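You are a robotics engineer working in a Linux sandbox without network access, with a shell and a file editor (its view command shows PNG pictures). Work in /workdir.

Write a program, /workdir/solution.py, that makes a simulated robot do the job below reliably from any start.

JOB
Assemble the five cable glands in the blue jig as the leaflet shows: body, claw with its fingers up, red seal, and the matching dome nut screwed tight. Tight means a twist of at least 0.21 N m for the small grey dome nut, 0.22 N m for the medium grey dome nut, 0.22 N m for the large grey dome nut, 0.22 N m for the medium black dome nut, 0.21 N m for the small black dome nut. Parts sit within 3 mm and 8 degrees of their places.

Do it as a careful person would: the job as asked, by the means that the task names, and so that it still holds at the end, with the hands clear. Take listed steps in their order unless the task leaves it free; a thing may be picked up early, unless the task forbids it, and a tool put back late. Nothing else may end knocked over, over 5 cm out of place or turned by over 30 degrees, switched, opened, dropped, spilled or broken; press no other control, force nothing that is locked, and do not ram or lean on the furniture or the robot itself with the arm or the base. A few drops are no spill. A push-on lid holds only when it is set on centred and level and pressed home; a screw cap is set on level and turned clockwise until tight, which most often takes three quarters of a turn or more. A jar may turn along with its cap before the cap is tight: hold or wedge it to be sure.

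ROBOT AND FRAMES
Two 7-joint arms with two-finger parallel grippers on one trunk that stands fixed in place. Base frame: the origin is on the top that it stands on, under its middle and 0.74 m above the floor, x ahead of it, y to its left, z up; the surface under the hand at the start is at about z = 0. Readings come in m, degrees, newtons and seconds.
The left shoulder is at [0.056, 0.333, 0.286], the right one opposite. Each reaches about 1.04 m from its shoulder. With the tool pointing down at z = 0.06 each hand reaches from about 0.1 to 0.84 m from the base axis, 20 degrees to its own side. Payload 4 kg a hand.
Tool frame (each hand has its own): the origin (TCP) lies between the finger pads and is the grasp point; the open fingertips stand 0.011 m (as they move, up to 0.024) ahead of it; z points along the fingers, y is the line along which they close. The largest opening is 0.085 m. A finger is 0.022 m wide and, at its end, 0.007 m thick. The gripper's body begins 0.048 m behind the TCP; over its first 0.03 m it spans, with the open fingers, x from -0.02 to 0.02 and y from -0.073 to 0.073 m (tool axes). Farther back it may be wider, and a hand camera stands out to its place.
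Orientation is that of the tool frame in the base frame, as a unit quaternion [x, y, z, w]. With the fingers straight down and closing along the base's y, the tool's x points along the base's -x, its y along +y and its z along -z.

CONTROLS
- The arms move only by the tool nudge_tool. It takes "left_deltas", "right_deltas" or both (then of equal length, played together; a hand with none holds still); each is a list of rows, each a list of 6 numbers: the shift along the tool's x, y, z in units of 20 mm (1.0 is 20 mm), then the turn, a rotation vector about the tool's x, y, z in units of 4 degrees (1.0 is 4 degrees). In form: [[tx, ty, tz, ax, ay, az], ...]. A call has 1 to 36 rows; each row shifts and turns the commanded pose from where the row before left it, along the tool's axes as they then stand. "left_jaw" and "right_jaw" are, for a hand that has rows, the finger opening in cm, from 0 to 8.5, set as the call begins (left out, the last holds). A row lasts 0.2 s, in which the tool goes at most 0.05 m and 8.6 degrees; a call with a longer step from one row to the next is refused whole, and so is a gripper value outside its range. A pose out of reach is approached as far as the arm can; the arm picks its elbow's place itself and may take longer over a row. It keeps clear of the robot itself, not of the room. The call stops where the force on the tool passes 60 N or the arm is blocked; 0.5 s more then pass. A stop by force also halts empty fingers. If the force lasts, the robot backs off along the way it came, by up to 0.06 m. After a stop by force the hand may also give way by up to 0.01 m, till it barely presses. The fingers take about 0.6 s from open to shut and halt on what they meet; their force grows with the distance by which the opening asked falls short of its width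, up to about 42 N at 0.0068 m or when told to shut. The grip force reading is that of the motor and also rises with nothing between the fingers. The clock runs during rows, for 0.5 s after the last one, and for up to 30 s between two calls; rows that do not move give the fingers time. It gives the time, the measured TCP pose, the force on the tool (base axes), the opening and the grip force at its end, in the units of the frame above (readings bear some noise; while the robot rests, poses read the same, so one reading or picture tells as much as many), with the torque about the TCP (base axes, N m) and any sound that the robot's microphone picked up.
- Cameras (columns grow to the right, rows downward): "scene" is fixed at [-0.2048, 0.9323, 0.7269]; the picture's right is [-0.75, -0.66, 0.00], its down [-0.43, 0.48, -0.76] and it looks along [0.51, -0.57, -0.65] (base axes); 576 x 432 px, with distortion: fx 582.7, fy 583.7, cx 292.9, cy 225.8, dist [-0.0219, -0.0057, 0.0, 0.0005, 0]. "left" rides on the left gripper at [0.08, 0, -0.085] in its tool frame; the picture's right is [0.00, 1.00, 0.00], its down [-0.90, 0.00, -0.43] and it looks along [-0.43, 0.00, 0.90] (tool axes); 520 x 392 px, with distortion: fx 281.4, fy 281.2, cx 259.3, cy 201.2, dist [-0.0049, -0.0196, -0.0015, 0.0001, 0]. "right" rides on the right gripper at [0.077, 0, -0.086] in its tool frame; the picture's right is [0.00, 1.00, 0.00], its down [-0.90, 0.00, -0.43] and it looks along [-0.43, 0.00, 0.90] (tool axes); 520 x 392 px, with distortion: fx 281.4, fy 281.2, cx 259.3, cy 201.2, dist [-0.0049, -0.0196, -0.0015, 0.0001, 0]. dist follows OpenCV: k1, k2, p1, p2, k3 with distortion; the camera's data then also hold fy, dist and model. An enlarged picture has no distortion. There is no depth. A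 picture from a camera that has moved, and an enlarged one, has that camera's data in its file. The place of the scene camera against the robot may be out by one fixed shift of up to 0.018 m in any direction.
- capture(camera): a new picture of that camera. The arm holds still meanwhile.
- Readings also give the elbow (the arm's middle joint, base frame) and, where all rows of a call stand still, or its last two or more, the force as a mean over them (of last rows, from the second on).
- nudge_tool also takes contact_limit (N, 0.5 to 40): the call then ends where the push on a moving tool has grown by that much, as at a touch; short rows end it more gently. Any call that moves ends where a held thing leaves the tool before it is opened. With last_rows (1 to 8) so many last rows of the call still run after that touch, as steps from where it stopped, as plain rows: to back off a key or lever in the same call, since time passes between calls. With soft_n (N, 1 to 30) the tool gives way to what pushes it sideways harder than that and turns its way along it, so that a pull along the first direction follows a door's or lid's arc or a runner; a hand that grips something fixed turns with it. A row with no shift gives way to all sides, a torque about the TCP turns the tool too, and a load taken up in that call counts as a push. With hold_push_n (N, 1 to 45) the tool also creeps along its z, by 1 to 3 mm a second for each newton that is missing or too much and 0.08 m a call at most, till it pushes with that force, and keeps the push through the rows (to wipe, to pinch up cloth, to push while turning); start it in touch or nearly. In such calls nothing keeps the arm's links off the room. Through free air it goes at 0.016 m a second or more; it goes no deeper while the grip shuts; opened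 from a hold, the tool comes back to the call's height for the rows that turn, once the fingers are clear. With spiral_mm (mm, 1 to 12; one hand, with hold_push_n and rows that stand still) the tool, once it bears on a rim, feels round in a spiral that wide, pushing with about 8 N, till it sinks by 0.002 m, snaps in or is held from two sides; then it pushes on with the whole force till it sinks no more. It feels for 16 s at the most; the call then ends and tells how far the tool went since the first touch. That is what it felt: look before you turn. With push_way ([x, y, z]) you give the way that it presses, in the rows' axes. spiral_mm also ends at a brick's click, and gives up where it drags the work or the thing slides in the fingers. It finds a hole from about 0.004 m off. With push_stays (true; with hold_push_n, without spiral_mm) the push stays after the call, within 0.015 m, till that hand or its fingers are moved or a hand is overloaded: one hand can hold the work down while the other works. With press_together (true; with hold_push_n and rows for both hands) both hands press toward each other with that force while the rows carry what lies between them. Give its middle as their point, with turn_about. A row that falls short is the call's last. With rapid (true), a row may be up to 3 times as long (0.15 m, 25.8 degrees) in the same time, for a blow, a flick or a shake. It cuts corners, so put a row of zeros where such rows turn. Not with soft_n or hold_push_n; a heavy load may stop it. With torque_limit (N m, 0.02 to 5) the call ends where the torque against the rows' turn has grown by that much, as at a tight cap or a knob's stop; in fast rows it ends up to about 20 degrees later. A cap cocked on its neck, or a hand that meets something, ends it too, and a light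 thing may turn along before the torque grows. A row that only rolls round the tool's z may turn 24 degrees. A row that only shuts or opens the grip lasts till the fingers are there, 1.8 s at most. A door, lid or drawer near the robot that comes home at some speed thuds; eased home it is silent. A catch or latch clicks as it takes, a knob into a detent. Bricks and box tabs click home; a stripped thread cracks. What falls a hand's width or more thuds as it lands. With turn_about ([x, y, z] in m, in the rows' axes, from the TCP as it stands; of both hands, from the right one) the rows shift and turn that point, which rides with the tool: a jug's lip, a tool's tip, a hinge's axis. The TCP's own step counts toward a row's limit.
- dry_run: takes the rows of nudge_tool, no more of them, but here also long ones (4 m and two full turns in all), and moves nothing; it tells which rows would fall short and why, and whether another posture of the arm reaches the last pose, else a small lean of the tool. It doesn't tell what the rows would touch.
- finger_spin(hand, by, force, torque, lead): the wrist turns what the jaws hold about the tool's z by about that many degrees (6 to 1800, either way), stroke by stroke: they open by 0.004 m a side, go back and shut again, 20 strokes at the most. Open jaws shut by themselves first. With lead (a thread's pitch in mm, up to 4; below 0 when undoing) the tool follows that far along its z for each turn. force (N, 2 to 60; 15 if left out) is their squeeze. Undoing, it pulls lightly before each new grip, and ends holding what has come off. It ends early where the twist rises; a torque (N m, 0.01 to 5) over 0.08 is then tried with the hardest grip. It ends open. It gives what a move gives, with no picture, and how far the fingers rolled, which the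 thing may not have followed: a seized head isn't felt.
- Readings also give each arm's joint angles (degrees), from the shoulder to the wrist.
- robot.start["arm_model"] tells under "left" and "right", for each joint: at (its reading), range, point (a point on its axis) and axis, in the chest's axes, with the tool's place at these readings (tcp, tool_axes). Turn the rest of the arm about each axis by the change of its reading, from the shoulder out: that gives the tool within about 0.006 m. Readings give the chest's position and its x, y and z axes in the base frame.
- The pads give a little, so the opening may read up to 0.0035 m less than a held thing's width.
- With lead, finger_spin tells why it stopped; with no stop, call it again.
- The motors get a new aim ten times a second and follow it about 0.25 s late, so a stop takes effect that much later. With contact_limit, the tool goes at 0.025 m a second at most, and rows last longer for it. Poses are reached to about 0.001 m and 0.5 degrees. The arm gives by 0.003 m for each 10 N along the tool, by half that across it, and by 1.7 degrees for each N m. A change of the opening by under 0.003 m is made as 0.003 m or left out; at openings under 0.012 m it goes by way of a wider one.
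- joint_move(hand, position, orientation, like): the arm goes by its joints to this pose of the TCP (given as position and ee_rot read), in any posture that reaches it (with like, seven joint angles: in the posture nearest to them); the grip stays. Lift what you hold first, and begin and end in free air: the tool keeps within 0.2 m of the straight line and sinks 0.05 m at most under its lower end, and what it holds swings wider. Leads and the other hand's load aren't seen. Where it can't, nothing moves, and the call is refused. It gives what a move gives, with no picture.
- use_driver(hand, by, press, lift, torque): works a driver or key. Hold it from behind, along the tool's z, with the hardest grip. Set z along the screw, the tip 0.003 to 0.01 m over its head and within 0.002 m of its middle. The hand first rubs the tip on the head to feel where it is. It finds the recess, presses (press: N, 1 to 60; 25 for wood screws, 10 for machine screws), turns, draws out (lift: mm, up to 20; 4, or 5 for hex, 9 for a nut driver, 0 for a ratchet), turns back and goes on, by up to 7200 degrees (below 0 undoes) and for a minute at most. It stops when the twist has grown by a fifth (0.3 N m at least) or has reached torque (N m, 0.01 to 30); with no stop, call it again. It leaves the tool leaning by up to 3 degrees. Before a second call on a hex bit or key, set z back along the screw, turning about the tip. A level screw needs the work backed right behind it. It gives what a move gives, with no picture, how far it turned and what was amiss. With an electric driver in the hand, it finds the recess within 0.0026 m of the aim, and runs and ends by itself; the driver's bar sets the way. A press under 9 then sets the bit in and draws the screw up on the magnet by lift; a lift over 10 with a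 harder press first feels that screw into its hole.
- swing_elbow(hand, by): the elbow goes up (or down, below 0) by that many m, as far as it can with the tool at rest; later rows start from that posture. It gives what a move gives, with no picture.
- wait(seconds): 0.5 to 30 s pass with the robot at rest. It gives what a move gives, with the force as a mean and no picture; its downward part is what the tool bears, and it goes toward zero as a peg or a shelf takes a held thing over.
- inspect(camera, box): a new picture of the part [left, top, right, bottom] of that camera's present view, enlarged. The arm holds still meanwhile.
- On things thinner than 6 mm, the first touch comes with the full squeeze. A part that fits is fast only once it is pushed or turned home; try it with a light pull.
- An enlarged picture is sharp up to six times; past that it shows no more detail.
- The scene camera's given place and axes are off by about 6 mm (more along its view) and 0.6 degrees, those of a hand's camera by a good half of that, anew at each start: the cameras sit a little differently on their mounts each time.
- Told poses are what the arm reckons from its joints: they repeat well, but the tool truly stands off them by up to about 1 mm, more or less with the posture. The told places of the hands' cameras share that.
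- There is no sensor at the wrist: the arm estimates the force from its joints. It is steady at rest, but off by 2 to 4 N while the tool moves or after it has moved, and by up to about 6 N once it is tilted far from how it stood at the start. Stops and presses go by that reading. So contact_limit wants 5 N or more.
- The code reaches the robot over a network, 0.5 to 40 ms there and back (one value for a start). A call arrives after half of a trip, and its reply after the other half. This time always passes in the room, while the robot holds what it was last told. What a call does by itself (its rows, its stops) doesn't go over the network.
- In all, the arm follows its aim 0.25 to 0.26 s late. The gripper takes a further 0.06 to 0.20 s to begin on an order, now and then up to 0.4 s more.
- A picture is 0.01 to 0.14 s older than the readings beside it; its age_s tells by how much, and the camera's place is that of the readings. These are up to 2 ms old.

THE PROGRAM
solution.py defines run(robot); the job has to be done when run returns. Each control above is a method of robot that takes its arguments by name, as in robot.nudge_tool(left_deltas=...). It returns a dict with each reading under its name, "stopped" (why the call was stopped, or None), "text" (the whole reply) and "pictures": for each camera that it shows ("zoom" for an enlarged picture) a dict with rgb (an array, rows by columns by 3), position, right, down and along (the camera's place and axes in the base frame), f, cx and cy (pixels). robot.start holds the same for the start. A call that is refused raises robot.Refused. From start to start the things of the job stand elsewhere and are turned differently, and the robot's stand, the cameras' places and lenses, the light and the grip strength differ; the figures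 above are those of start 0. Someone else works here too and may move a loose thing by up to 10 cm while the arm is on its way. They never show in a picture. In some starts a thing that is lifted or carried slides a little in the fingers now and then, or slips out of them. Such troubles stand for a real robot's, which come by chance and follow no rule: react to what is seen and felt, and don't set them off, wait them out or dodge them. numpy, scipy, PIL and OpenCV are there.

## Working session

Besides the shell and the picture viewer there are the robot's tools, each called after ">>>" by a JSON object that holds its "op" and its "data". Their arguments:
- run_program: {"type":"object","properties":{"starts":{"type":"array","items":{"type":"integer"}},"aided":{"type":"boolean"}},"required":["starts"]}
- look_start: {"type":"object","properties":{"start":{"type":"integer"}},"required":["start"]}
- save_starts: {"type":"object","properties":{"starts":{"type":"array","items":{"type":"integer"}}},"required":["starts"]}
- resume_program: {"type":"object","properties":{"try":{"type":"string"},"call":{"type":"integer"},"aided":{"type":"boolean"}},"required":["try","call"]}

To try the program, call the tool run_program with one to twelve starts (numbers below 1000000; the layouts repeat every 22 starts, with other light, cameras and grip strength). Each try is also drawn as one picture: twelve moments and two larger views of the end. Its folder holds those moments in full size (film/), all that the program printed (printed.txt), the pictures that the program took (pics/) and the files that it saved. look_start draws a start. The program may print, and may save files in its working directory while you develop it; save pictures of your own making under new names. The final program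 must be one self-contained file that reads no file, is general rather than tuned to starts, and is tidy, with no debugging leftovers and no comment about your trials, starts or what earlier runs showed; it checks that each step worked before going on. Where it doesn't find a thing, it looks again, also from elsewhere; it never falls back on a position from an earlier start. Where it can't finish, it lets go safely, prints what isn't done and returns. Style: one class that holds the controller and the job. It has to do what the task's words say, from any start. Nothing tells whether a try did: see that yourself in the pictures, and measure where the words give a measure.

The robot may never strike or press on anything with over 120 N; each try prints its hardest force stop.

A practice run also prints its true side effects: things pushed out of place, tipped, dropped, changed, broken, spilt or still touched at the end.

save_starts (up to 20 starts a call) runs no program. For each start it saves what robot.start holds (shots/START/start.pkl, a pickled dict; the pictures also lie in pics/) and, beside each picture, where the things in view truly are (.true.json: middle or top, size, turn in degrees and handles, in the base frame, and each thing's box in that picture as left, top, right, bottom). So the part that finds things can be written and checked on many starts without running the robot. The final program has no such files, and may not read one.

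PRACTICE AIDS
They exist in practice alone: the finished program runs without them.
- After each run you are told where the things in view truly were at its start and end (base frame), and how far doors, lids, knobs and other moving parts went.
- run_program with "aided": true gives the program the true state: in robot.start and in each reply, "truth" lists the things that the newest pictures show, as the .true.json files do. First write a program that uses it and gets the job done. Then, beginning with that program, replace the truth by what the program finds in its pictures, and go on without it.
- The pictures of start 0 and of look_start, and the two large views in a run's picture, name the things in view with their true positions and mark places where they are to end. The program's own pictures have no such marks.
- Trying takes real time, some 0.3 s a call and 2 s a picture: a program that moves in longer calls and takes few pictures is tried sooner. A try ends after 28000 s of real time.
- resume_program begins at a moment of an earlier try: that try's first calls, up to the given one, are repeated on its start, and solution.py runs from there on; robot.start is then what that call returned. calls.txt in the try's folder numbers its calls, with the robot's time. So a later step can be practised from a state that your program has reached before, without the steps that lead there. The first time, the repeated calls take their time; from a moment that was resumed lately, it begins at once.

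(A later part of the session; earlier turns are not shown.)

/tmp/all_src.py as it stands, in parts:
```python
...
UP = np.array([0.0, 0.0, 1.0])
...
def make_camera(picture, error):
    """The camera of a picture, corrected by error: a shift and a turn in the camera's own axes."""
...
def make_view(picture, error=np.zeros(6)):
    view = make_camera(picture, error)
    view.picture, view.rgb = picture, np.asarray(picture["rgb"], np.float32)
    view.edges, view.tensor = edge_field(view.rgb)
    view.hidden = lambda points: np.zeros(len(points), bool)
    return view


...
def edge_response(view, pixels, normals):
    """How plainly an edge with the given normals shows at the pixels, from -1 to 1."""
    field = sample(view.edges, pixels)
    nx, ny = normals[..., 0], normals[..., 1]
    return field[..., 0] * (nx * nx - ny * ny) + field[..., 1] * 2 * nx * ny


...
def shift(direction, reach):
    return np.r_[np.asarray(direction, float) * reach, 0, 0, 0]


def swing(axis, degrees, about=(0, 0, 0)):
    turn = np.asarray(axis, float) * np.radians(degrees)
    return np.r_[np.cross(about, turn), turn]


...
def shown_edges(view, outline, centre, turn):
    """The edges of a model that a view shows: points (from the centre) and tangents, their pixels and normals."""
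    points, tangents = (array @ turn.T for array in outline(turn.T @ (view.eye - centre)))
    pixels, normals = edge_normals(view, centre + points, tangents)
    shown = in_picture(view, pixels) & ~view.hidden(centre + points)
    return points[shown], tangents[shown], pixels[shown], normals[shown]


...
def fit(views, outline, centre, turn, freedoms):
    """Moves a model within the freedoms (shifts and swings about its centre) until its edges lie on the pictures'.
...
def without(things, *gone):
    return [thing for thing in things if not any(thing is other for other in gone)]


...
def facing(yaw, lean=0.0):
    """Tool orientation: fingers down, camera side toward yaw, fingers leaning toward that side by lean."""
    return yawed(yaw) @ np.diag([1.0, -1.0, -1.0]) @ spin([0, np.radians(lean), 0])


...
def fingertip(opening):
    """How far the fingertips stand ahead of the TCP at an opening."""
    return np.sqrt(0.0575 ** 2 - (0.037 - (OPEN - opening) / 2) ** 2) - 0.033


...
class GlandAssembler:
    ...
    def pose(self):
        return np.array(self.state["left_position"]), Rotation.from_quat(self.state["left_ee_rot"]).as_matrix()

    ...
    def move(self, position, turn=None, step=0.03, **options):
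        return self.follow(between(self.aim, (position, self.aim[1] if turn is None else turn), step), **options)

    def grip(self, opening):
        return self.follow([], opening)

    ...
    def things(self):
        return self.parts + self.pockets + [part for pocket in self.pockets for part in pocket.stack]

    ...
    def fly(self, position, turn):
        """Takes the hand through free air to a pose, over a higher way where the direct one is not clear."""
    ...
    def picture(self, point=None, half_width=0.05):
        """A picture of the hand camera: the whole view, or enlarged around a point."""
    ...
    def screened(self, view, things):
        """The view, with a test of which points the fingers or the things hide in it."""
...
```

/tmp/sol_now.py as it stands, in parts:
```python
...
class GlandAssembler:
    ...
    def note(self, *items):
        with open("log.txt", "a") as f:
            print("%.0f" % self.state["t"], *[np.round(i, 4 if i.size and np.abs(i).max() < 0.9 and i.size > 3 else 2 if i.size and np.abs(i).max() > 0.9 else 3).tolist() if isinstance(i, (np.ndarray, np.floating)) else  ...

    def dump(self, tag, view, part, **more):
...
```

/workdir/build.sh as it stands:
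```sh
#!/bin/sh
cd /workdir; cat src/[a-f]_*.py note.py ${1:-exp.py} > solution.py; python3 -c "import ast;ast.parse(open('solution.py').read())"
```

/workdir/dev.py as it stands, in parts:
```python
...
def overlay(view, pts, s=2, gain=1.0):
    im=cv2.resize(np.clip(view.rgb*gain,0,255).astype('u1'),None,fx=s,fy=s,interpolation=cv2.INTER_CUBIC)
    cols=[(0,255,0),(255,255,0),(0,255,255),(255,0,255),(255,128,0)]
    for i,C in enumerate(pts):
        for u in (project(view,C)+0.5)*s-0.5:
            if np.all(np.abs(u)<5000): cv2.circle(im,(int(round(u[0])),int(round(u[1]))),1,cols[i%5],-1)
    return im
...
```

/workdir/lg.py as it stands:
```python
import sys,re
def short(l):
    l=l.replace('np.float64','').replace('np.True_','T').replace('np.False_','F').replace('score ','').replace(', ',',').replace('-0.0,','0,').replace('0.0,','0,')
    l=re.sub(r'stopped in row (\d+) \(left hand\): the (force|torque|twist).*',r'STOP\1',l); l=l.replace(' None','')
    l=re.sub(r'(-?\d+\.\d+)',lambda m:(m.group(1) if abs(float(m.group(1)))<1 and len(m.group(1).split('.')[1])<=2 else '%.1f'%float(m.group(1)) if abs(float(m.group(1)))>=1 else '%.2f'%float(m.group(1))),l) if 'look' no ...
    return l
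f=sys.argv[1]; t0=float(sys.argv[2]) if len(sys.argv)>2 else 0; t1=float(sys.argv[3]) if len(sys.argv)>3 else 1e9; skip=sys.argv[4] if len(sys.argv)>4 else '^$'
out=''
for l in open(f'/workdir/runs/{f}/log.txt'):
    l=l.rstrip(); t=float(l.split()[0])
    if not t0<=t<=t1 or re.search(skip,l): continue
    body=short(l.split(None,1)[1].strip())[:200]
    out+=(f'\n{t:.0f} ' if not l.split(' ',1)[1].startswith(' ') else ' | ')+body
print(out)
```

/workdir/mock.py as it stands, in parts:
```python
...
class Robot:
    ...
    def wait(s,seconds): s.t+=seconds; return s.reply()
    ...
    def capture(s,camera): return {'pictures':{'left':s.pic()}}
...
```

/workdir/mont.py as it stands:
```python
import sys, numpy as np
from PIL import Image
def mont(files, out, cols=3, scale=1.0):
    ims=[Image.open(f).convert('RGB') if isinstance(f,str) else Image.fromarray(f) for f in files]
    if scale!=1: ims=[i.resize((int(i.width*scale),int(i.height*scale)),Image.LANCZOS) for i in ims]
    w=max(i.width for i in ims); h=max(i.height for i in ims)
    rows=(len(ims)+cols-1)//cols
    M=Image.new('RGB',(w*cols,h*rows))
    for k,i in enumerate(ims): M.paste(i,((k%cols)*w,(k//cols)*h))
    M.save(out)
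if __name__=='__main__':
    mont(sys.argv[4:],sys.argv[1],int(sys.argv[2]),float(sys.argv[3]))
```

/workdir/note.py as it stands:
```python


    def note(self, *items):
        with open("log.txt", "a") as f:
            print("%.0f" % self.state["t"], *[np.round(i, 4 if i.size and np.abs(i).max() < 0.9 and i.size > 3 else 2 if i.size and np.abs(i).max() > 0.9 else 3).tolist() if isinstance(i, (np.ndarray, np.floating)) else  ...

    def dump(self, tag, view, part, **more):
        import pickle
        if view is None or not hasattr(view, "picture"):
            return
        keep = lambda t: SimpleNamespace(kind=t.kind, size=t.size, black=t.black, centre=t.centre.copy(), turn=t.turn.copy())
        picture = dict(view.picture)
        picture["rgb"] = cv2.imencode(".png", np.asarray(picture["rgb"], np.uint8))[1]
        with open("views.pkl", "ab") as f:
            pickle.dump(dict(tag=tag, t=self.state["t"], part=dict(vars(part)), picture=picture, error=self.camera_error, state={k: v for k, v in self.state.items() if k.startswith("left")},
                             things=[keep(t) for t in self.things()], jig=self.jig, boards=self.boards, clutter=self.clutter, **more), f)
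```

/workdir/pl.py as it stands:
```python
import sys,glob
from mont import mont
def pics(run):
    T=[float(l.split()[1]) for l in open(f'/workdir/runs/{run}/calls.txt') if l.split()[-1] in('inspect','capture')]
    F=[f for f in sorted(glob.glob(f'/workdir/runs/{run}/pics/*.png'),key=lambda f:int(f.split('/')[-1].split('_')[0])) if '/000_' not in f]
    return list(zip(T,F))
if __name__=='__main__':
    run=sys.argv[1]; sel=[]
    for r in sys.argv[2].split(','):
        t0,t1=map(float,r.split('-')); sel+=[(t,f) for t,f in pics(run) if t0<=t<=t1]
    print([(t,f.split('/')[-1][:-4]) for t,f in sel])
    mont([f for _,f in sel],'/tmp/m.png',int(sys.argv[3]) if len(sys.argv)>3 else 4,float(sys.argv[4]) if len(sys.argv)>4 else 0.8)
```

View /tmp/m.png

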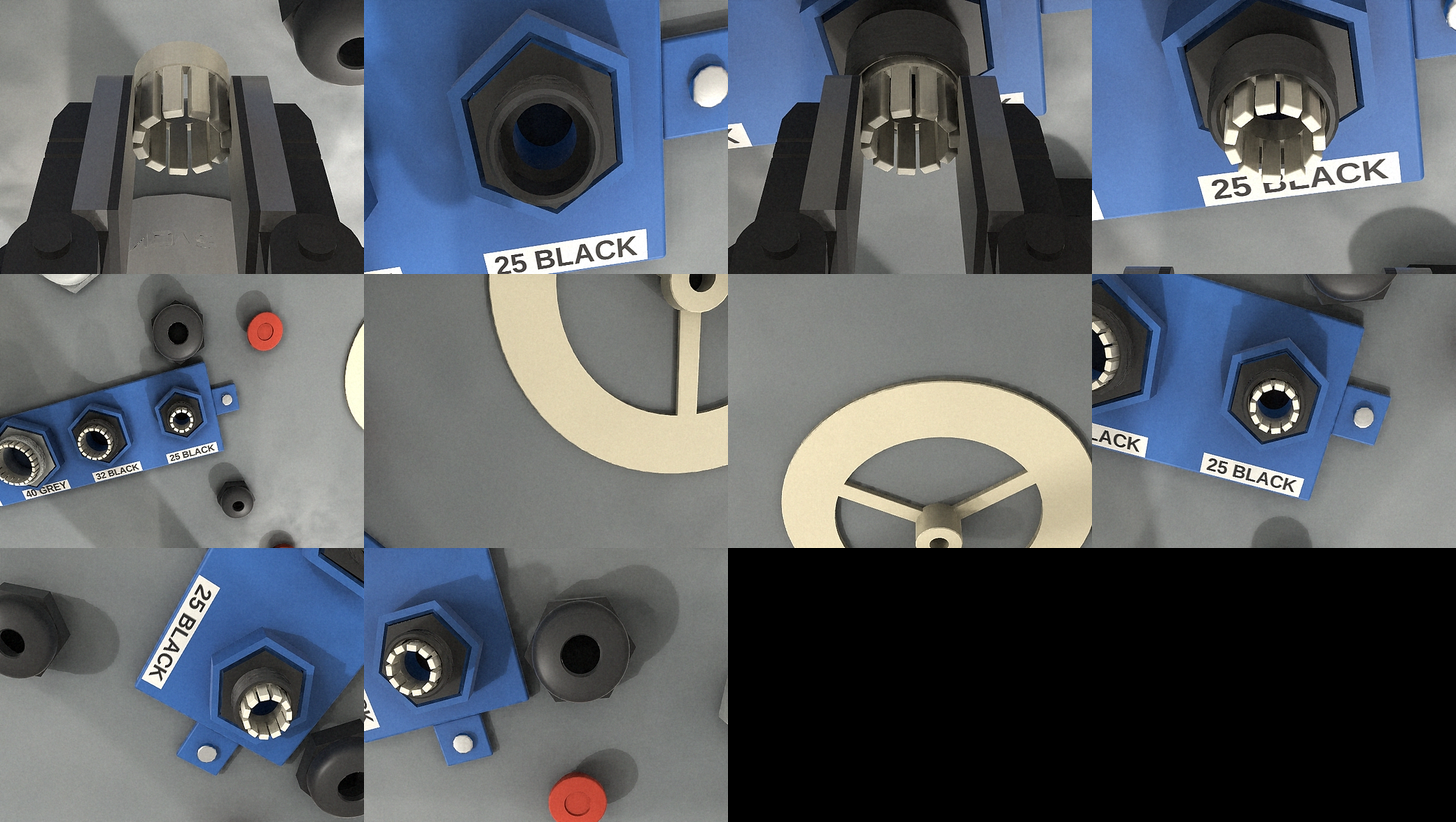

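```bash
cd /workdir && python3 lg.py 024_start38 185 330 'close|refine|carry' | cut -c1-620;  python3 lg.py 024_start38 450 560 'refine|carry' | cut -c1-800; python3 pl.py 024_start38 202-202.6,450-512 5 0.6
```

```text
 | grip -0.4 17.8 0.66 [-0.13,0.04] | track 0.60 0.7 | aside 14 | lower left 3.2 [-0.08,0.17] [0.6,-0.4,0.3] STOP5 | track 0.56 0.9 | track 0.52 0.8 | aside 14 | lower left 2.8 [0.4,-0.01] [1.0,-0.6,2.7] STOP5 | track 0.61 1.9 [-1.5,0,1.1] [-0.02,-1.0,-0.1] w -0.4 | seated body 0 0.52 [-2.7,0.01] tilt 5.3 0.44 | MISLAID body 0 [0.29,0.45,0.01]
202 STEP body 0 False False
204 examine body 0 [0.29,0.45,0.02] [([0.29,0.44,-0.00],8,0.63),([0.29,0.45,0.03],170,0.56),([0.29,0.45,0.02],141,0.51)] | pinned [0.29,0.44,-0.00] tilt 12 0.45 low -3.5 | pinned [0.30,0.37,-0.01] tilt 20 0.48 low -10.7 | rescue
245 examine body 0 [0.30,0.37,0.01] [([0.29,0.29,0.0],14,0.63),([0.28,0.30,0.00],21,0.62),([0.29,0.30,0.00],18,0.61)] | pinned [0.29,0.29,0.03] tilt 161 0.35 low -1.0
266 examine body 0 [0.29,0.28,0.0] [([0.29,0.30,0.0],18,0.66),([0.29,0.29,-0.0],6,0.66),([0.29,0.30,0.00],25,0.61)] | pinned [0.30,0.29,0.03] tilt 168 0.35 low -1.9
285 examine body 0 [0.29,0.51,0.0] [([0.25,0.45,0.02],103,0.56),([0.26,0.45,0.01],79,0.52),([0.29,0.43,-0.00],22,0.47)] | pinned [0.29,0.45,0.01] tilt 1 0.48 low 11.7 | rescue ('1.1',(0.03),0.05,-1,[0,0,0.04]) | lower left -0.5 [-0.37,-0.30] [0.1,-0.6,2.0] | grip -0.4 17.4 0.42 [0.28,-1.3] | set down [0.402,0.474,0.041] tilt 0 lean -1 0.5 | track 0.82 0.6 | lower left 1.4 [0.62,-0.02] [-0.4,-0.5,5.2] | track 0.67 1.0 [0.60,0,-0.63] [0.01,0.13,0.68] w -0.4 | MISLAID body 0 [0.40,0.48,0.00]
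330 examine body 0 [0.40,0.48,0.02] [([0.40,0.47,-0.00],2,0.85),([0.40,0.48,0.03],165,0.77),([0.41,0.48,0.03],9,0.68)]
 | MISLAID claw 1 [0.36,0.27,0.06] stopped in row 4 (left hand): the held thing left the tool; the commanded pose is now the measured one
450 STEP claw 1 False False
452 examine claw 1 [0.36,0.27,0.07] [([0.34,0.16,0.01],19,0.86),([0.35,0.16,0.02],161,0.85),([0.35,0.16,0.02],152,0.78)] | close [([0.35,0.16,0.02],170,0.79),([0.34,0.16,0.0],9,0.79),([0.35,0.16,0.02],154,0.76)] | close [([0.35,0.16,0.0],1,0.79),([0.35,0.16,0.02],176,0.75),([0.35,0.16,0.02],155,0.64)] | pinned [0.35,0.16,0.02] tilt 180 0.81 low 0.1 | rescue ('1.6',(0.03),0.04,150,[-0.00,0,0.01]) | lower left 0.5 [0.19,0.13] [1.3,-1.0,1.4] | grip -0.5 17.3 0.68 [-1.5,-0.42] | set down [0.452,0.008,0.023] tilt -90 lean 60 1.1 | track 0.46 3.6 [-2.4,0,2.7] [0,0.41,-0.0] w -0.8 | set down [0.451,0.007,0.027] tilt -90 lean 60 1.3 | track 0.66 2.5 [1.9,0,-1.2] [0,0.57,-0.0] w -0.8 | set down [0.452,0.007,0.025] tilt -90 lean 59 0.8 | track 0.48 3.6 [-2.0,0,2.1] [0,-1.8,0.0] w -0.8 | set down [0.
497 examine claw 1 [0.46,0.03,0.01] [([0.52,-0.06,0.02],112,0.51),([0.47,-0.11,0.01],96,0.51),([0.52,-0.05,0.05],112,0.5)] | close [([0.47,-0.08,0.01],96,0.49),([0.53,-0.06,0.01],81,0.34),([0.52,-0.06,0.01],111,0.3)] | close [([0.47,-0.08,0.01],96,0.36),([0.53,-0.06,0.01],81,0.23),([0.47,-0.12,-0.00],79,0.21)] | pinned [0.47,-0.08,0.01] tilt 96 0.36 low -8.2 | close [([0.47,-0.12,0.01],85,0.37),([0.48,-0.12,0.03],95,0.36),([0.49,-0.15,0.02],85,0.34)] | close [([0.48,-0.12,0.03],95,0.26),([0.47,-0.12,0.01],85,0.25),([0.49,-0.15,0.02],85,0.22)] | pinned [0.46,-0.12,0.03] tilt 85 0.26 low 16.8 | close [([0.34,-0.06,0.02],95,0.51),([0.33,-0.04,-0.01],122,0.29),([0.32,-0.02,0.01],82,0.26)] | close [([0.36,-0.06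,0.02],63,0.41),([0.34,-0.06,0.02],95,0.35),([0.33,-0.04,-0.01],121,0.25)] | pinned [
543 examine claw 1 [0.48,0.04,0.0] [([0.37,-0.07,0.04],60,0.62),([0.35,-0.07,0.05],120,0.61),([0.37,-0.05,0.04],57,0.56)] | close [([0.37,-0.08,0.04],61,0.34),([0.36,-0.07,0.07],122,0.33),([0.35,-0.07,0.06],77,0.29)] | close [([0.35,-0.07,0.04],80,0.29),([0.36,-0.07,0.07],122,0.23),([0.35,-0.08,0.06],101,0.17)] | pinned [0.34,-0.07,0.04] tilt 99 0.29 low 28.0 | close [([0.55,-0.07,0.00],78,0.37),([0.47,-0.09,0.01],82,0.31),([0.47,-0.09,0.01],95,0.31)]
[(202.1, '184_zoom'), (452.5, '326_zoom'), (456.6, '328_zoom'), (462.7, '330_zoom'), (474.9, '336_zoom'), (482.8, '339_zoom'), (484.8, '341_zoom'), (485.9, '343_zoom'), (487.2, '345_zoom'), (488.2, '347_zoom'), (491.9, '349_zoom'), (496.9, '354_zoom'), (502.3, '356_zoom'), (511.6, '360_zoom')]
```

View /tmp/m.png

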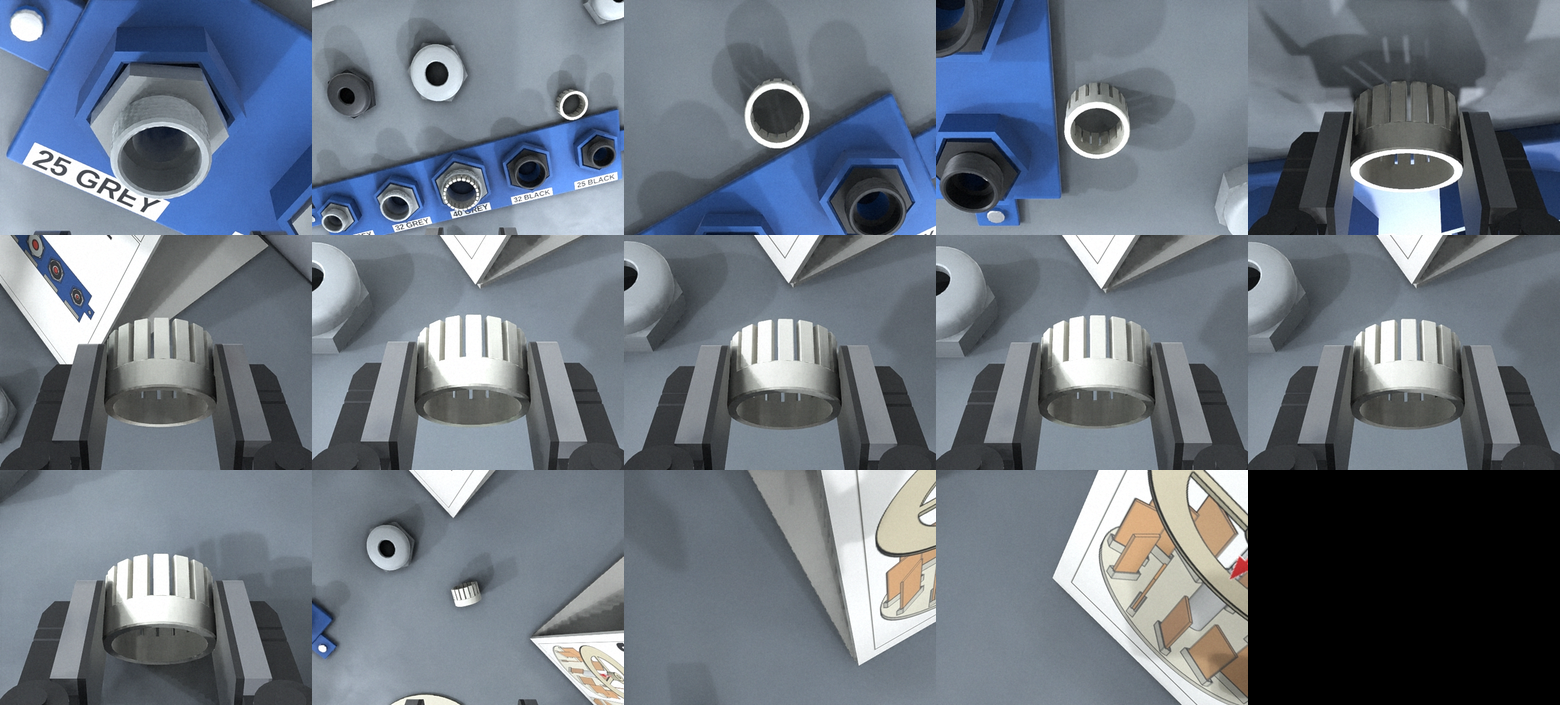

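```bash
cd /workdir && cat > dumps.py <<'EOF'
from dev import *
import pickle
NS=SimpleNamespace
def load(run,tags=None):
    out=[]
    if not os.path.exists(f'/workdir/runs/{run}/views.pkl'): return out
    with open(f'/workdir/runs/{run}/views.pkl','rb') as f:
        while True:
            try: d=pickle.load(f)
            except EOFError: break
            d=NS(**d); d.run=run
            if tags is None or d.tag in tags: out.append(d)
    return out
def pic(d):
    p=dict(d.picture); p['rgb']=cv2.imdecode(p['rgb'],1); return p
def ctl(d):
    g=GlandAssembler.__new__(GlandAssembler); g.state=dict(d.state,t=d.t); g.jig=d.jig; g.boards=d.boards; g.clutter=d.clutter; g.camera_error=d.error
    g.note=lambda *a:None; g.dump=lambda *a,**k:None; g.held=None
    g.pockets=[t for t in d.things if t.kind=='pocket']; 
    for k in g.pockets: k.stack=[]
    g.parts=[]
    for t in d.things:
        if t.kind=='pocket': continue
        k=[k for k in g.pockets if np.linalg.norm((k.centre-t.centre)[:2])<0.006 and t.centre[2]>0.003]
        (k[0].stack if k else g.parts).append(t)
    g.picture=lambda *a,**k: make_view(pic(d),d.error)
    return g
def tile(ims,cols,f='/tmp/m.png',s=1):
    ims=[cv2.resize(np.asarray(i,'u1'),None,fx=s,fy=s,interpolation=cv2.INTER_AREA) for i in ims]
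    while len(ims)%cols: ims.append(ims[0]*0)
    Image.fromarray(np.vstack([np.hstack(ims[i:i+cols]) for i in range(0,len(ims),cols)])).save(f)
def label(im,text):
    im=np.ascontiguousarray(im); cv2.putText(im,text,(3,18),0,0.6,(0,0,0),4); cv2.putText(im,text,(3,18),0,0.6,(255,255,0),1); return im
EOF
cat > e18.py <<'EOF'
from dumps import *
rows=[]
for run in sys.argv[2:]:
    for d in load(run,('grip','track')):
        g=ctl(d); P,R=g.pose(); part=NS(**d.part)
        if d.tag=='grip':
            g0=d; v=g.screened(g.picture(),without(g.things())); c,r,_=d.fitted; look=R.T@(c-P),R.T@r; prev=0; continue
        v=g.screened(g.picture(),[NS(kind=k,size=z,centre=c,turn=t) for k,z,c,t in d.others])
        c0,r0=P+R@look[0],R@look[1]; tr=lambda eye:part.trace
        pitch=swing(R[:,1],20,P+R[:,2]*(fingertip(part.width)-0.004)-c0); along=shift(R[:,2],0.008); across=shift(R[:,0],0.006)
        near=np.array([across,along,pitch])*0.08
        def sc(c,r):
            _,_,px,n=shown_edges(v,tr,c,r); return edge_response(v,px,n).mean() if len(px) else 0
        res=[fit([v],tr,c0,r0,near)]+[fit([v],tr,c0,r0,f) for f in ([along],[along,pitch],[across,along,pitch])]
        rows.append(dict(run=run,t=d.t,tg=g0.t,kind=part.kind,size=part.size,black=part.black,seat=bool(d.others),raw=sc(c0,r0),n=len(part.trace[0]),
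            res=[(s,(c-c0)@R*1000,Rotation.from_matrix(r@r0.T).as_rotvec(degrees=True)@R[:,1]) for c,r,s in res]))
pickle.dump(rows,open(sys.argv[1],'wb'))
EOF
(python3 e18.py /tmp/a.pkl 024_start23 024_start24 024_start25 024_start29 & python3 e18.py /tmp/b.pkl 024_start30 024_start33 024_start34 024_start38; wait); cat > e19.py <<'EOF'
import pickle,numpy as np
R=pickle.load(open('/tmp/a.pkl','rb'))+pickle.load(open('/tmp/b.pkl','rb')); print(len(R))
for r in R:
    n,a,p,x=r['res']
    if abs(a[1][2])>1.0 or n[0]<0.4:
        print(r['run'][9:],'%4.0f'%r['t'],r['kind'],r['size'],'b'*r['black'],'S'*r['seat'],'null %.2f | z %.2f %.1f | zp %.2f %.1f %.0f | xzp %.2f %.1f %.1f %.0f'%(n[0],a[0],a[1][2],p[0],p[1][2],p[2],x[0],x[1][0],x[1][2],x[2]))
EOF
python3 e19.py
```

```text
518
23  218 body 0   null 0.31 | z 0.31 0.0 | zp 0.31 0.0 0 | xzp 0.47 2.4 -6.3 -3
23  244 body 0  S null 0.37 | z 0.38 0.8 | zp 0.42 0.8 -1 | xzp 0.56 2.2 -6.2 -4
23  295 body 0 b  null 0.35 | z 0.47 -1.1 | zp 0.48 -1.0 0 | xzp 0.47 2.3 -2.7 4
23  296 body 0 b  null 0.37 | z 0.71 -1.3 | zp 0.72 -1.3 0 | xzp 0.78 -0.9 -0.1 0
23  299 body 0 b  null 0.36 | z 0.38 -1.1 | zp 0.41 -1.8 4 | xzp 0.45 2.3 -2.8 4
23  302 body 0 b  null 0.21 | z 0.32 -1.1 | zp 0.33 -2.4 4 | xzp 0.38 -6.7 5.0 -4
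23  335 body 0 b  null 0.27 | z 0.38 -0.9 | zp 0.40 -1.3 -2 | xzp 0.45 0.4 -3.4 -2
23  336 body 0 b  null 0.26 | z 0.26 -0.2 | zp 0.36 -0.5 -5 | xzp 0.43 -3.7 3.4 -3
23  376 body 0 b  null 0.32 | z 0.31 0.8 | zp 0.37 0.9 -2 | xzp 0.43 5.9 -5.7 2
23  421 claw 2   null 0.26 | z 0.26 -0.1 | zp 0.26 -0.1 0 | xzp 0.37 3.9 -5.8 4
23  478 claw 1   null 0.22 | z 0.28 -0.8 | zp 0.28 -0.8 0 | xzp 0.38 3.7 -6.4 3
23  542 claw 0   null 0.26 | z 0.25 -0.1 | zp 0.26 -0.1 0 | xzp 0.35 4.5 -5.0 2
23  545 claw 0   null 0.32 | z 0.32 -0.3 | zp 0.31 -0.1 0 | xzp 0.34 0.9 -1.2 1
23 1821 seal 2   null 0.42 | z 0.47 -1.1 | zp 0.49 -1.8 1 | xzp 0.54 -3.5 3.4 -1
24  145 body 0   null 0.37 | z 0.35 -0.2 | zp 0.34 2.2 -19 | xzp 0.50 -2.6 7.1 3
24  317 claw 0   null 0.27 | z 0.27 0.0 | zp 0.27 -0.0 0 | xzp 0.41 3.3 -6.6 -3
24  320 claw 0   null 0.28 | z 0.28 -0.4 | zp 0.27 -0.7 0 | xzp 0.38 3.5 -7.2 -3
24  321 claw 0   null 0.35 | z 0.38 -0.7 | zp 0.38 -0.7 -0 | xzp 0.41 2.5 -5.9 -3
24  322 claw 0   null 0.35 | z 0.37 -0.7 | zp 0.37 -0.7 -0 | xzp 0.42 2.6 -6.1 -3
24  326 claw 0   null 0.38 | z 0.38 -1.3 | zp 0.48 -0.9 -3 | xzp 0.56 1.1 -3.3 -2
24  373 seal 2   null 0.86 | z 0.83 1.1 | zp 0.83 1.2 -0 | xzp 0.86 0.6 0.3 0
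24  453 seal 0   null 0.39 | z 0.39 0.0 | zp 0.39 0.1 -0 | xzp 0.40 -1.2 0.9 -5
24  483 seal 0   null 0.33 | z 0.32 -0.0 | zp 0.25 2.2 -12 | xzp 0.33 -1.5 0.2 -11
24  486 seal 0   null 0.30 | z 0.38 -1.2 | zp 0.38 -0.9 0 | xzp 0.41 -1.6 0.9 -1
24  490 seal 0   null 0.36 | z 0.37 -0.4 | zp 0.19 2.2 -19 | xzp 0.40 -3.0 3.5 -2
25  160 body 1 b  null 0.34 | z 0.39 0.8 | zp 0.43 1.5 2 | xzp 0.49 -3.0 3.1 -1
25  163 body 1 b  null 0.36 | z 0.39 1.1 | zp 0.42 1.4 -2 | xzp 0.48 -2.9 3.3 -1
25  166 body 1 b  null 0.31 | z 0.32 1.4 | zp 0.36 1.5 -2 | xzp 0.44 -2.9 3.7 -1
25  263 claw 1  S null 0.17 | z 0.50 -3.6 | zp 0.51 -3.7 -0 | xzp 0.49 1.8 -5.8 0
25  402 seal 1  S null 0.04 | z 0.78 4.6 | zp 0.80 4.3 1 | xzp 0.79 2.9 0.9 2
25  439 seal 0  S null 0.39 | z 0.43 -0.4 | zp 0.42 -0.8 4 | xzp 0.44 5.8 -6.4 5
25  918 nut 0   null 0.48 | z 0.58 -1.3 | zp 0.56 -1.5 -0 | xzp 0.63 1.7 -3.3 0
29   88 body 2   null 0.55 | z 0.68 1.2 | zp 0.70 1.2 -1 | xzp 0.81 0.6 0.3 -0
29  112 body 1   null 0.33 | z 0.41 1.1 | zp 0.40 1.1 -1 | xzp 0.46 3.3 -3.2 1
29  116 body 1   null 0.32 | z 0.44 1.4 | zp 0.45 1.4 -0 | xzp 0.49 -0.6 2.1 -0
29  195 body 0   null 0.25 | z 0.33 -2.4 | zp 0.34 -2.5 -0 | xzp 0.50 -3.3 3.6 1
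29  199 body 0   null 0.27 | z 0.42 -1.9 | zp 0.43 -1.8 -0 | xzp 0.58 -2.4 3.1 1
29  202 body 0   null 0.28 | z 0.36 -1.9 | zp 0.26 1.0 -20 | xzp 0.49 -3.3 5.9 3
29  218 body 0   null 0.77 | z 0.79 -1.0 | zp 0.79 -1.1 -0 | xzp 0.80 -0.4 -0.5 -0
29  221 body 0  S null 0.39 | z 0.47 -1.3 | zp 0.54 0.1 4 | xzp 0.54 2.6 1.1 7
29  241 body 0 b S null 0.52 | z 0.47 1.1 | zp 0.48 1.8 3 | xzp 0.65 2.3 -1.2 1
29  303 claw 1   null 0.23 | z 0.37 1.1 | zp 0.37 1.0 -0 | xzp 0.39 1.0 -0.2 0
29  306 claw 1   null 0.22 | z 0.41 1.2 | zp 0.41 1.3 -0 | xzp 0.43 0.7 0.3 0
29  359 claw 1   null 0.39 | z 0.51 0.9 | zp 0.52 1.0 -0 | xzp 0.57 1.0 -0.4 0
29  434 claw 0   null 0.34 | z 0.33 -0.1 | zp 0.31 1.3 -6 | xzp 0.35 1.2 -1.7 0
29  436 claw 0   null 0.18 | z 0.18 -0.3 | zp 0.18 2.4 -10 | xzp 0.27 3.5 -4.3 5
29  438 claw 0   null 0.17 | z 0.17 -0.2 | zp 0.17 4.2 -16 | xzp 0.24 -5.9 8.3 -12
29  439 claw 0   null 0.18 | z 0.17 0.4 | zp 0.17 4.1 -16 | xzp 0.24 -5.8 8.1 -13
29  441 claw 0   null 0.19 | z 0.18 0.4 | zp 0.17 4.2 -16 | xzp 0.25 4.6 -5.6 7
29  442 claw 0   null 0.19 | z 0.18 0.0 | zp 0.17 4.2 -16 | xzp 0.24 -5.9 8.1 -13
29  446 claw 0   null 0.36 | z 0.38 -0.4 | zp 0.34 0.8 -5 | xzp 0.42 1.3 -1.9 1
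29  480 claw 0   null 0.19 | z 0.23 1.0 | zp 0.25 -0.5 5 | xzp 0.38 1.3 4.6 -15
29  627 seal 0   null 0.24 | z 0.54 -1.2 | zp 0.50 -2.2 3 | xzp 0.53 -1.1 0.4 -0
29  843 nut 1  S null 0.39 | z 0.49 -1.0 | zp 0.50 -1.0 0 | xzp 0.57 -1.8 0.9 -1
29  997 nut 1 b  null 0.29 | z 0.37 1.4 | zp 0.38 1.4 0 | xzp 0.38 0.1 1.5 1
29 1000 nut 1 b  null 0.36 | z 0.49 1.8 | zp 0.50 1.4 -0 | xzp 0.52 0.2 1.2 -0
29 1004 nut 1 b  null 0.26 | z 0.33 1.5 | zp 0.33 1.5 0 | xzp 0.36 1.3 0.2 0
30  238 claw 1  S null 0.46 | z 0.73 -1.2 | zp 0.73 -1.3 0 | xzp 0.74 -0.5 -0.6 -0
30  272 claw 0  S null 0.35 | z 0.36 0.2 | zp 0.35 0.1 0 | xzp 0.44 4.4 -4.6 3
33   94 body 2   null 0.77 | z 0.76 1.1 | zp 0.77 1.1 -0 | xzp 0.79 0.3 0.7 -0
33  244 body 0 b  null 0.59 | z 0.79 1.3 | zp 0.73 1.6 1 | xzp 0.86 0.7 0.1 -0
33  246 body 0 b  null 0.29 | z 0.59 2.1 | zp 0.61 1.7 -1 | xzp 0.70 1.3 -0.0 0
33  249 body 0 b  null 0.33 | z 0.49 1.2 | zp 0.49 1.1 1 | xzp 0.52 -3.0 3.4 -4
33  437 claw 1   null 0.46 | z 0.40 -1.2 | zp 0.45 -1.2 1 | xzp 0.55 -1.4 1.1 0
33  506 claw 0   null 0.19 | z 0.21 0.6 | zp 0.22 0.7 -0 | xzp 0.36 5.4 -7.4 3
33  509 claw 0   null 0.27 | z 0.29 0.4 | zp 0.29 0.7 -0 | xzp 0.43 5.0 -7.8 0
33  510 claw 0   null 0.23 | z 0.22 0.4 | zp 0.23 0.0 2 | xzp 0.40 5.3 -7.6 3
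33  512 claw 0   null 0.22 | z 0.22 0.5 | zp 0.22 0.1 2 | xzp 0.39 5.4 -7.7 3
33  513 claw 0   null 0.24 | z 0.22 0.4 | zp 0.22 -0.0 2 | xzp 0.40 5.4 -7.7 3
33  515 claw 0   null 0.23 | z 0.20 0.4 | zp 0.21 -0.0 2 | xzp 0.39 5.4 -7.8 3
33  519 claw 0   null 0.22 | z 0.30 -1.1 | zp 0.37 -1.4 4 | xzp 0.40 3.7 -5.1 3
33  548 claw 0   null 0.16 | z 0.21 0.8 | zp 0.21 0.7 6 | xzp 0.35 4.8 -6.3 3
33  569 claw 0   null 0.34 | z 0.33 -0.1 | zp 0.33 -0.1 -0 | xzp 0.46 -3.0 3.7 -0
33 1279 nut 0 b  null 0.48 | z 0.57 1.1 | zp 0.54 0.9 -0 | xzp 0.54 -0.9 1.9 -1
33 1280 nut 0 b  null 0.54 | z 0.70 1.1 | zp 0.69 1.3 -0 | xzp 0.67 0.8 0.1 0
33 1283 nut 0 b S null 0.31 | z 0.36 1.4 | zp 0.36 1.5 2 | xzp 0.44 4.7 -4.3 4
34  156 body 1 b  null 0.35 | z 0.34 -0.4 | zp 0.34 -0.3 1 | xzp 0.45 2.5 -3.3 1
34  217 body 0   null 0.28 | z 0.24 1.5 | zp 0.32 0.6 -2 | xzp 0.39 4.7 -6.2 3
34  226 body 0   null 0.39 | z 0.32 1.1 | zp 0.42 1.0 -4 | xzp 0.42 -0.6 -0.2 -3
34  251 body 0   null 0.37 | z 0.37 -0.2 | zp 0.32 2.3 -16 | xzp 0.42 -1.4 3.5 1
34  299 body 0 b  null 0.36 | z 0.37 0.6 | zp 0.30 0.8 -20 | xzp 0.49 -6.2 3.5 -9
34  302 body 0 b  null 0.36 | z 0.36 0.6 | zp 0.36 0.7 1 | xzp 0.39 -0.8 5.8 4
34  389 claw 1  S null 0.24 | z 0.25 0.5 | zp 0.23 0.7 -1 | xzp 0.23 6.3 -7.3 3
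34  429 claw 0   null 0.31 | z 0.32 -0.2 | zp 0.31 -0.2 0 | xzp 0.32 -1.0 1.3 -0
38  118 body 1   null 0.39 | z 0.41 -0.9 | zp 0.41 -1.4 -2 | xzp 0.54 -3.8 3.0 -3
38  122 body 1   null 0.34 | z 0.47 -1.3 | zp 0.55 -2.1 -2 | xzp 0.73 -1.4 0.4 -0
38  128 body 1   null 0.31 | z 0.49 -1.3 | zp 0.49 -1.4 0 | xzp 0.62 -1.4 0.4 -0
38  483 claw 1   null 0.39 | z 0.36 -0.0 | zp 0.37 -0.1 1 | xzp 0.46 -2.3 2.7 0
38  485 claw 1   null 0.46 | z 0.58 1.2 | zp 0.66 1.1 1 | xzp 0.66 -0.4 1.5 1
38  487 claw 1   null 0.37 | z 0.51 0.8 | zp 0.54 0.8 1 | xzp 0.56 -0.4 1.1 1
38  488 claw 1   null 0.37 | z 0.51 1.1 | zp 0.54 1.0 1 | xzp 0.54 -0.2 1.2 1
38  492 claw 1   null 0.35 | z 0.32 0.7 | zp 0.37 0.8 1 | xzp 0.46 -2.6 4.0 0
38 1600 claw 0   null 0.40 | z 0.42 0.6 | zp 0.42 0.6 -0 | xzp 0.47 1.6 -1.6 -1
38 1643 claw 0   null 0.38 | z 0.64 -1.2 | zp 0.66 -1.3 -1 | xzp 0.73 -1.0 0.2 -0
38 1646 claw 0  S null 0.27 | z 0.43 -0.9 | zp 0.44 -0.9 0 | xzp 0.47 4.7 -6.1 3
38 1756 seal 1  S null 0.62 | z 0.65 1.1 | zp 0.66 1.3 -1 | xzp 0.66 -0.6 1.8 1
38 1775 seal 0   null 0.30 | z 0.64 1.6 | zp 0.63 1.7 -0 | xzp 0.63 -0.8 2.6 0
38 1776 seal 0   null 0.34 | z 0.69 1.3 | zp 0.69 1.1 1 | xzp 0.67 -1.1 2.7 0
38 1779 seal 0  S null 0.09 | z 0.39 1.9 | zp 0.37 3.2 -5 | xzp 0.54 -3.8 6.3 -3
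38 2009 nut 1   null 0.13 | z 0.41 6.5 | zp 0.41 6.7 -1 | xzp 0.43 0.8 5.9 -1
38 2012 nut 1   null 0.19 | z 0.42 6.2 | zp 0.42 6.4 -2 | xzp 0.77 3.2 2.9 1
38 2014 nut 1   null 0.18 | z 0.40 6.5 | zp 0.40 6.5 -1 | xzp 0.52 1.6 4.9 -0
38 2016 nut 1   null 0.16 | z 0.43 5.7 | zp 0.43 5.7 -0 | xzp 0.48 1.3 4.4 -1
38 2020 nut 1   null 0.16 | z 0.46 6.2 | zp 0.42 6.4 -2 | xzp 0.53 1.5 4.7 0
```

```bash
cd /workdir && cat > e20.py <<'EOF'
from dumps import *
for run in ('024_start29','024_start38','024_start23'):
    D=load(run,('grip','track')); E=[]
    for d in D:
        g=ctl(d); P,R=g.pose(); p=d.picture
        A=np.array([p['right'],p['down'],p['along']])@R
        E.append(np.r_[R.T@(np.array(p['position'])-P)*1000, A[2]*130, A[0]*130])
    E=np.array(E); print(run,E.std(0).round(2),np.abs(E-np.median(E,0)).max(0).round(2)); 
print({k:v for k,v in D[0].picture.items() if k!='rgb'}); print(D[0].state)
EOF
python3 e20.py; cat > e21.py <<'EOF'
from dumps import *
ims=[]
for a in sys.argv[1:]:
    s,t=a.split(':'); D=load('024_start'+s,('grip','track'))
    i=min((i for i,d in enumerate(D) if d.tag=='track'),key=lambda i:abs(D[i].t-float(t))); g0=[d for d in D[:i] if d.tag=='grip'][-1]; d=D[i]
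    P0,R0=ctl(g0).pose(); c,r,_=g0.fitted; look=R0.T@(c-P0),R0.T@r
    for x in (g0,d):
        g=ctl(x); P,R=g.pose(); v=g.picture(); pts=P+R@look[0]+d.part['trace'][0]@(R@look[1]).T
        ims.append(label(overlay(v,[pts],1,1.2)[20:340,100:420],a))
tile(ims,6,s=0.85)
EOF
python3 e21.py 23:218 23:302 23:421 29:195 29:438 29:997 33:513 24:483 25:163
```

```text
024_start29 [0.36 0.23 0.21 0.13 0.12 0.06 0.12 0.   0.12] [1.05 0.72 0.83 0.38 0.29 0.18 0.29 0.01 0.34]
024_start38 [0.38 0.22 0.24 0.11 0.12 0.05 0.1  0.   0.12] [1.08 0.67 0.82 0.47 0.34 0.22 0.29 0.01 0.43]
024_start23 [0.26 0.32 0.2  0.1  0.11 0.05 0.09 0.01 0.11] [0.81 0.83 0.52 0.25 0.28 0.11 0.2  0.01 0.26]
{'position': array([0.422 , 0.4755, 0.1271]), 'right': array([ 0.4897, -0.872 , -0.0012]), 'down': array([-0.7862, -0.442 ,  0.432 ]), 'along': array([-0.3772, -0.2105, -0.9019]), 'f': 617.6, 'cx': 252.8, 'cy': 75.0, 'age_s': 0.033}
{'left_position': [0.3553, 0.4379, 0.0402], 'left_ee_rot': [0.967, 0.253, -0.001, -0.001], 'left_contact_force': [0.7, -0.4, 2.8], 'left_mean force': [0.81, -0.52, 3.13], 'left_ft_torque': [0.04, 0.21, 0.17], 'left_grip_width': 0.0439, 'left_gripper_force': 18.1, 'left_joint angles': [-19.8, 30.7, 0.6, 130.7, -0.6, 18.8, -8.5], 'left_elbow': [0.2601, 0.4079, 0.6481], "left joints allow a turn about the tool's z of": [260.0, -240.0]}
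```

View /tmp/m.png

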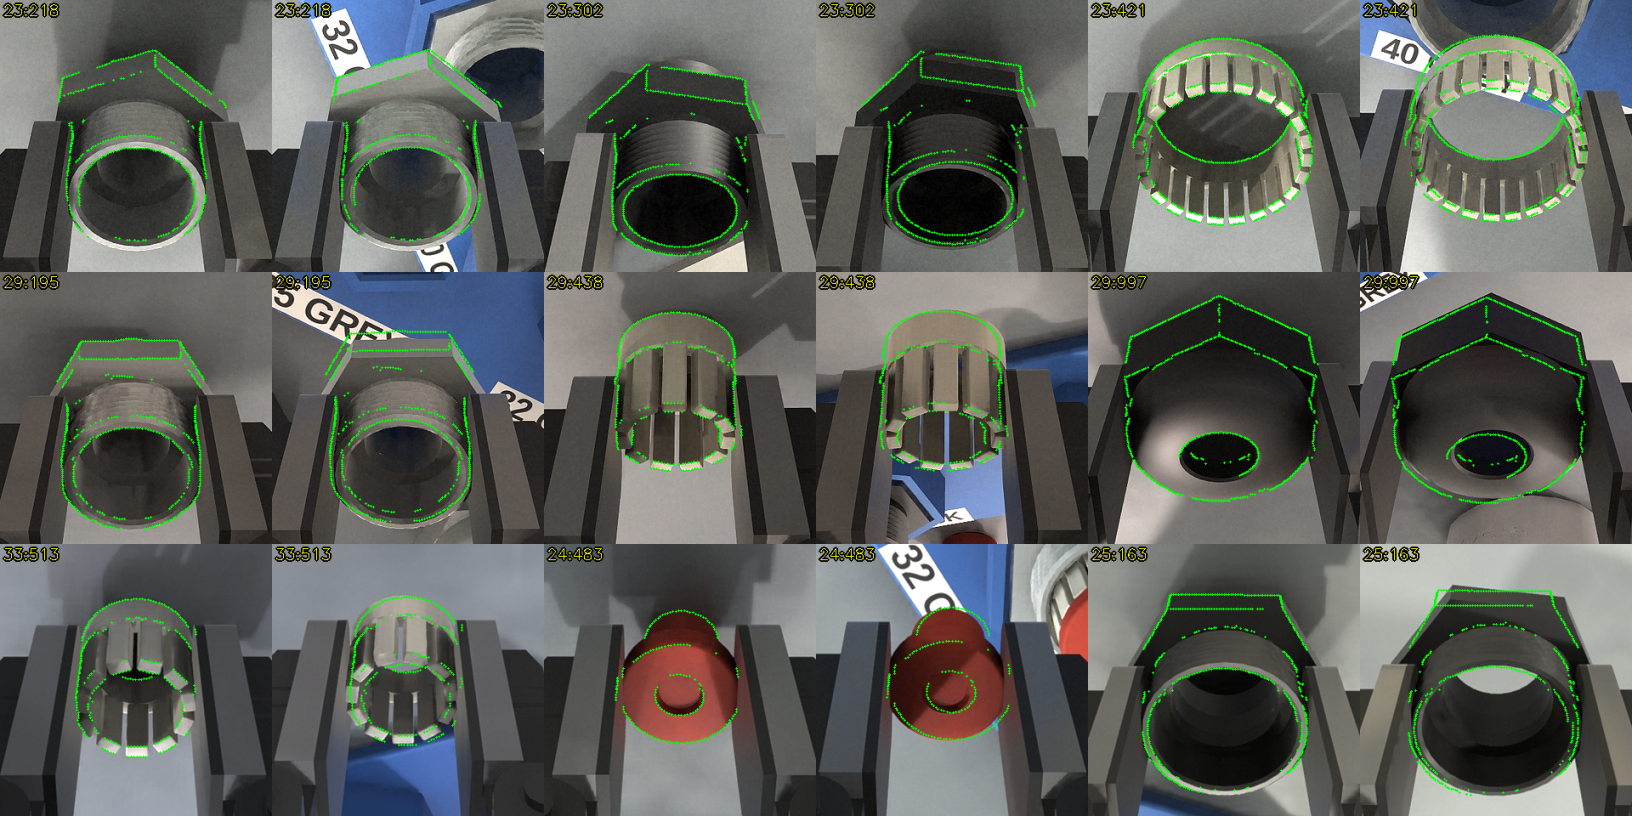

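```bash
cd /workdir && cat > x1.py <<'EOF'


def run(robot):
    g = GlandAssembler(robot)
    g.fly(np.array([0.4, 0.4, 0.12]), facing(0))
    rng = np.random.default_rng(0)
    raw = make_camera(g.first_picture, np.zeros(6))
    eye = g.home[1].T @ (raw.eye - g.home[0])
    for k in range(8):
        if k < 5:
            g.move(np.array([0.4, 0.4, 0.12]) + rng.uniform(-0.05, 0.05, 3) * [1, 2, 0.5], facing(rng.uniform(-30, 30)))
        else:
            g.move(g.aim[0] + 0.03 * UP); g.move(g.aim[0] - 0.03 * UP, step=0.004, contact_limit=8)
        out = [(g.state["t"], g.pose()[0] - g.aim[0])]
        for j in range(2):
            r = robot.capture(camera="left")
            out.append((r.get("t", -1), np.array(r["pictures"]["left"]["position"]) - g.aim[1] @ eye - g.aim[0]))
        for j in range(3):
            g.state = robot.wait(seconds=0.5)
            out.append((g.state["t"], g.pose()[0] - g.aim[0]))
        g.grip(0.05 + 0.01 * (k % 2)); out.append((g.state["t"], g.pose()[0] - g.aim[0]))
        g.note(" ".join("%.1f:%s" % (t, (e * 1000).round(1).tolist()) for t, e in out))
    g.note(list(r.keys()))
EOF
./build.sh x1.py
```

```text
(no output)
```

>>> {"op": "run_program", "data": {"starts": [29], "aided": true}}

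```text
start 29: the program ran to its end; ended at 59 s after 62 calls; force stops 0; side effects: none; picture: runs/025_start29/film.png
truly, at the start (base frame, m): small grey gland body middle [0.081, 0.247, 0.015], turned -179.0 degrees; small seal middle [0.367, 0.4, 0.008], turned 61.0 degrees; medium claw middle [0.157, 0.272, 0.009], turned -150.0 degrees; medium seal middle [0.381, 0.232, 0.008], turned 25.0 degrees; large grey gland body middle [0.443, 0.568, 0.015], turned 97.0 degrees; large claw middle [0.421, 0.481, 0.009], turned 111.0 degrees; large seal middle [0.229, 0.052, 0.008], turned -87.0 degrees; medium black gland body middle [0.434, 0.15, 0.015], turned 86.0 degrees; medium claw middle [0.232, 0.548, 0.009], turned -102.0 degrees; medium seal middle [0.217, 0.205, 0.008], turned -127.0 degrees; small black gland body middle [0.374, 0.315, 0.015], turned 92.0 degrees; small claw middle [0.361, 0.516, 0.009], turned -68.0 degrees; small seal middle [0.016, 0.209, 0.008], turned 136.0 degrees; small grey dome nut middle [0.442, 0.41, 0.012], turned 159.0 degrees; medium grey dome nut middle [0.202, 0.126, 0.012], turned -132.0 degrees; large grey dome nut middle [0.2, 0.359, 0.012], turned 95.0 degrees
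truly, at the end (base frame, m): small grey gland body middle [0.081, 0.247, 0.015], turned -179.0 degrees; small seal middle [0.367, 0.4, 0.008], turned 61.0 degrees; medium claw middle [0.157, 0.272, 0.009], turned -150.0 degrees; medium seal middle [0.381, 0.232, 0.008], turned 25.0 degrees; large grey gland body middle [0.443, 0.568, 0.015], turned 97.0 degrees; large claw middle [0.421, 0.481, 0.009], turned 111.0 degrees; large seal middle [0.229, 0.052, 0.008], turned -87.0 degrees; medium black gland body middle [0.434, 0.15, 0.015], turned 86.0 degrees; medium claw middle [0.232, 0.548, 0.009], turned -102.0 degrees; medium seal middle [0.217, 0.205, 0.008], turned -127.0 degrees; small black gland body middle [0.374, 0.315, 0.015], turned 92.0 degrees; small claw middle [0.361, 0.516, 0.009], turned -68.0 degrees; small seal middle [0.016, 0.209, 0.008], turned 136.0 degrees; small grey dome nut middle [0.442, 0.41, 0.012], turned 159.0 degrees; medium grey dome nut middle [0.202, 0.126, 0.012], turned -132.0 degrees; large grey dome nut middle [0.2, 0.359, 0.012], turned 95.0 degrees
```

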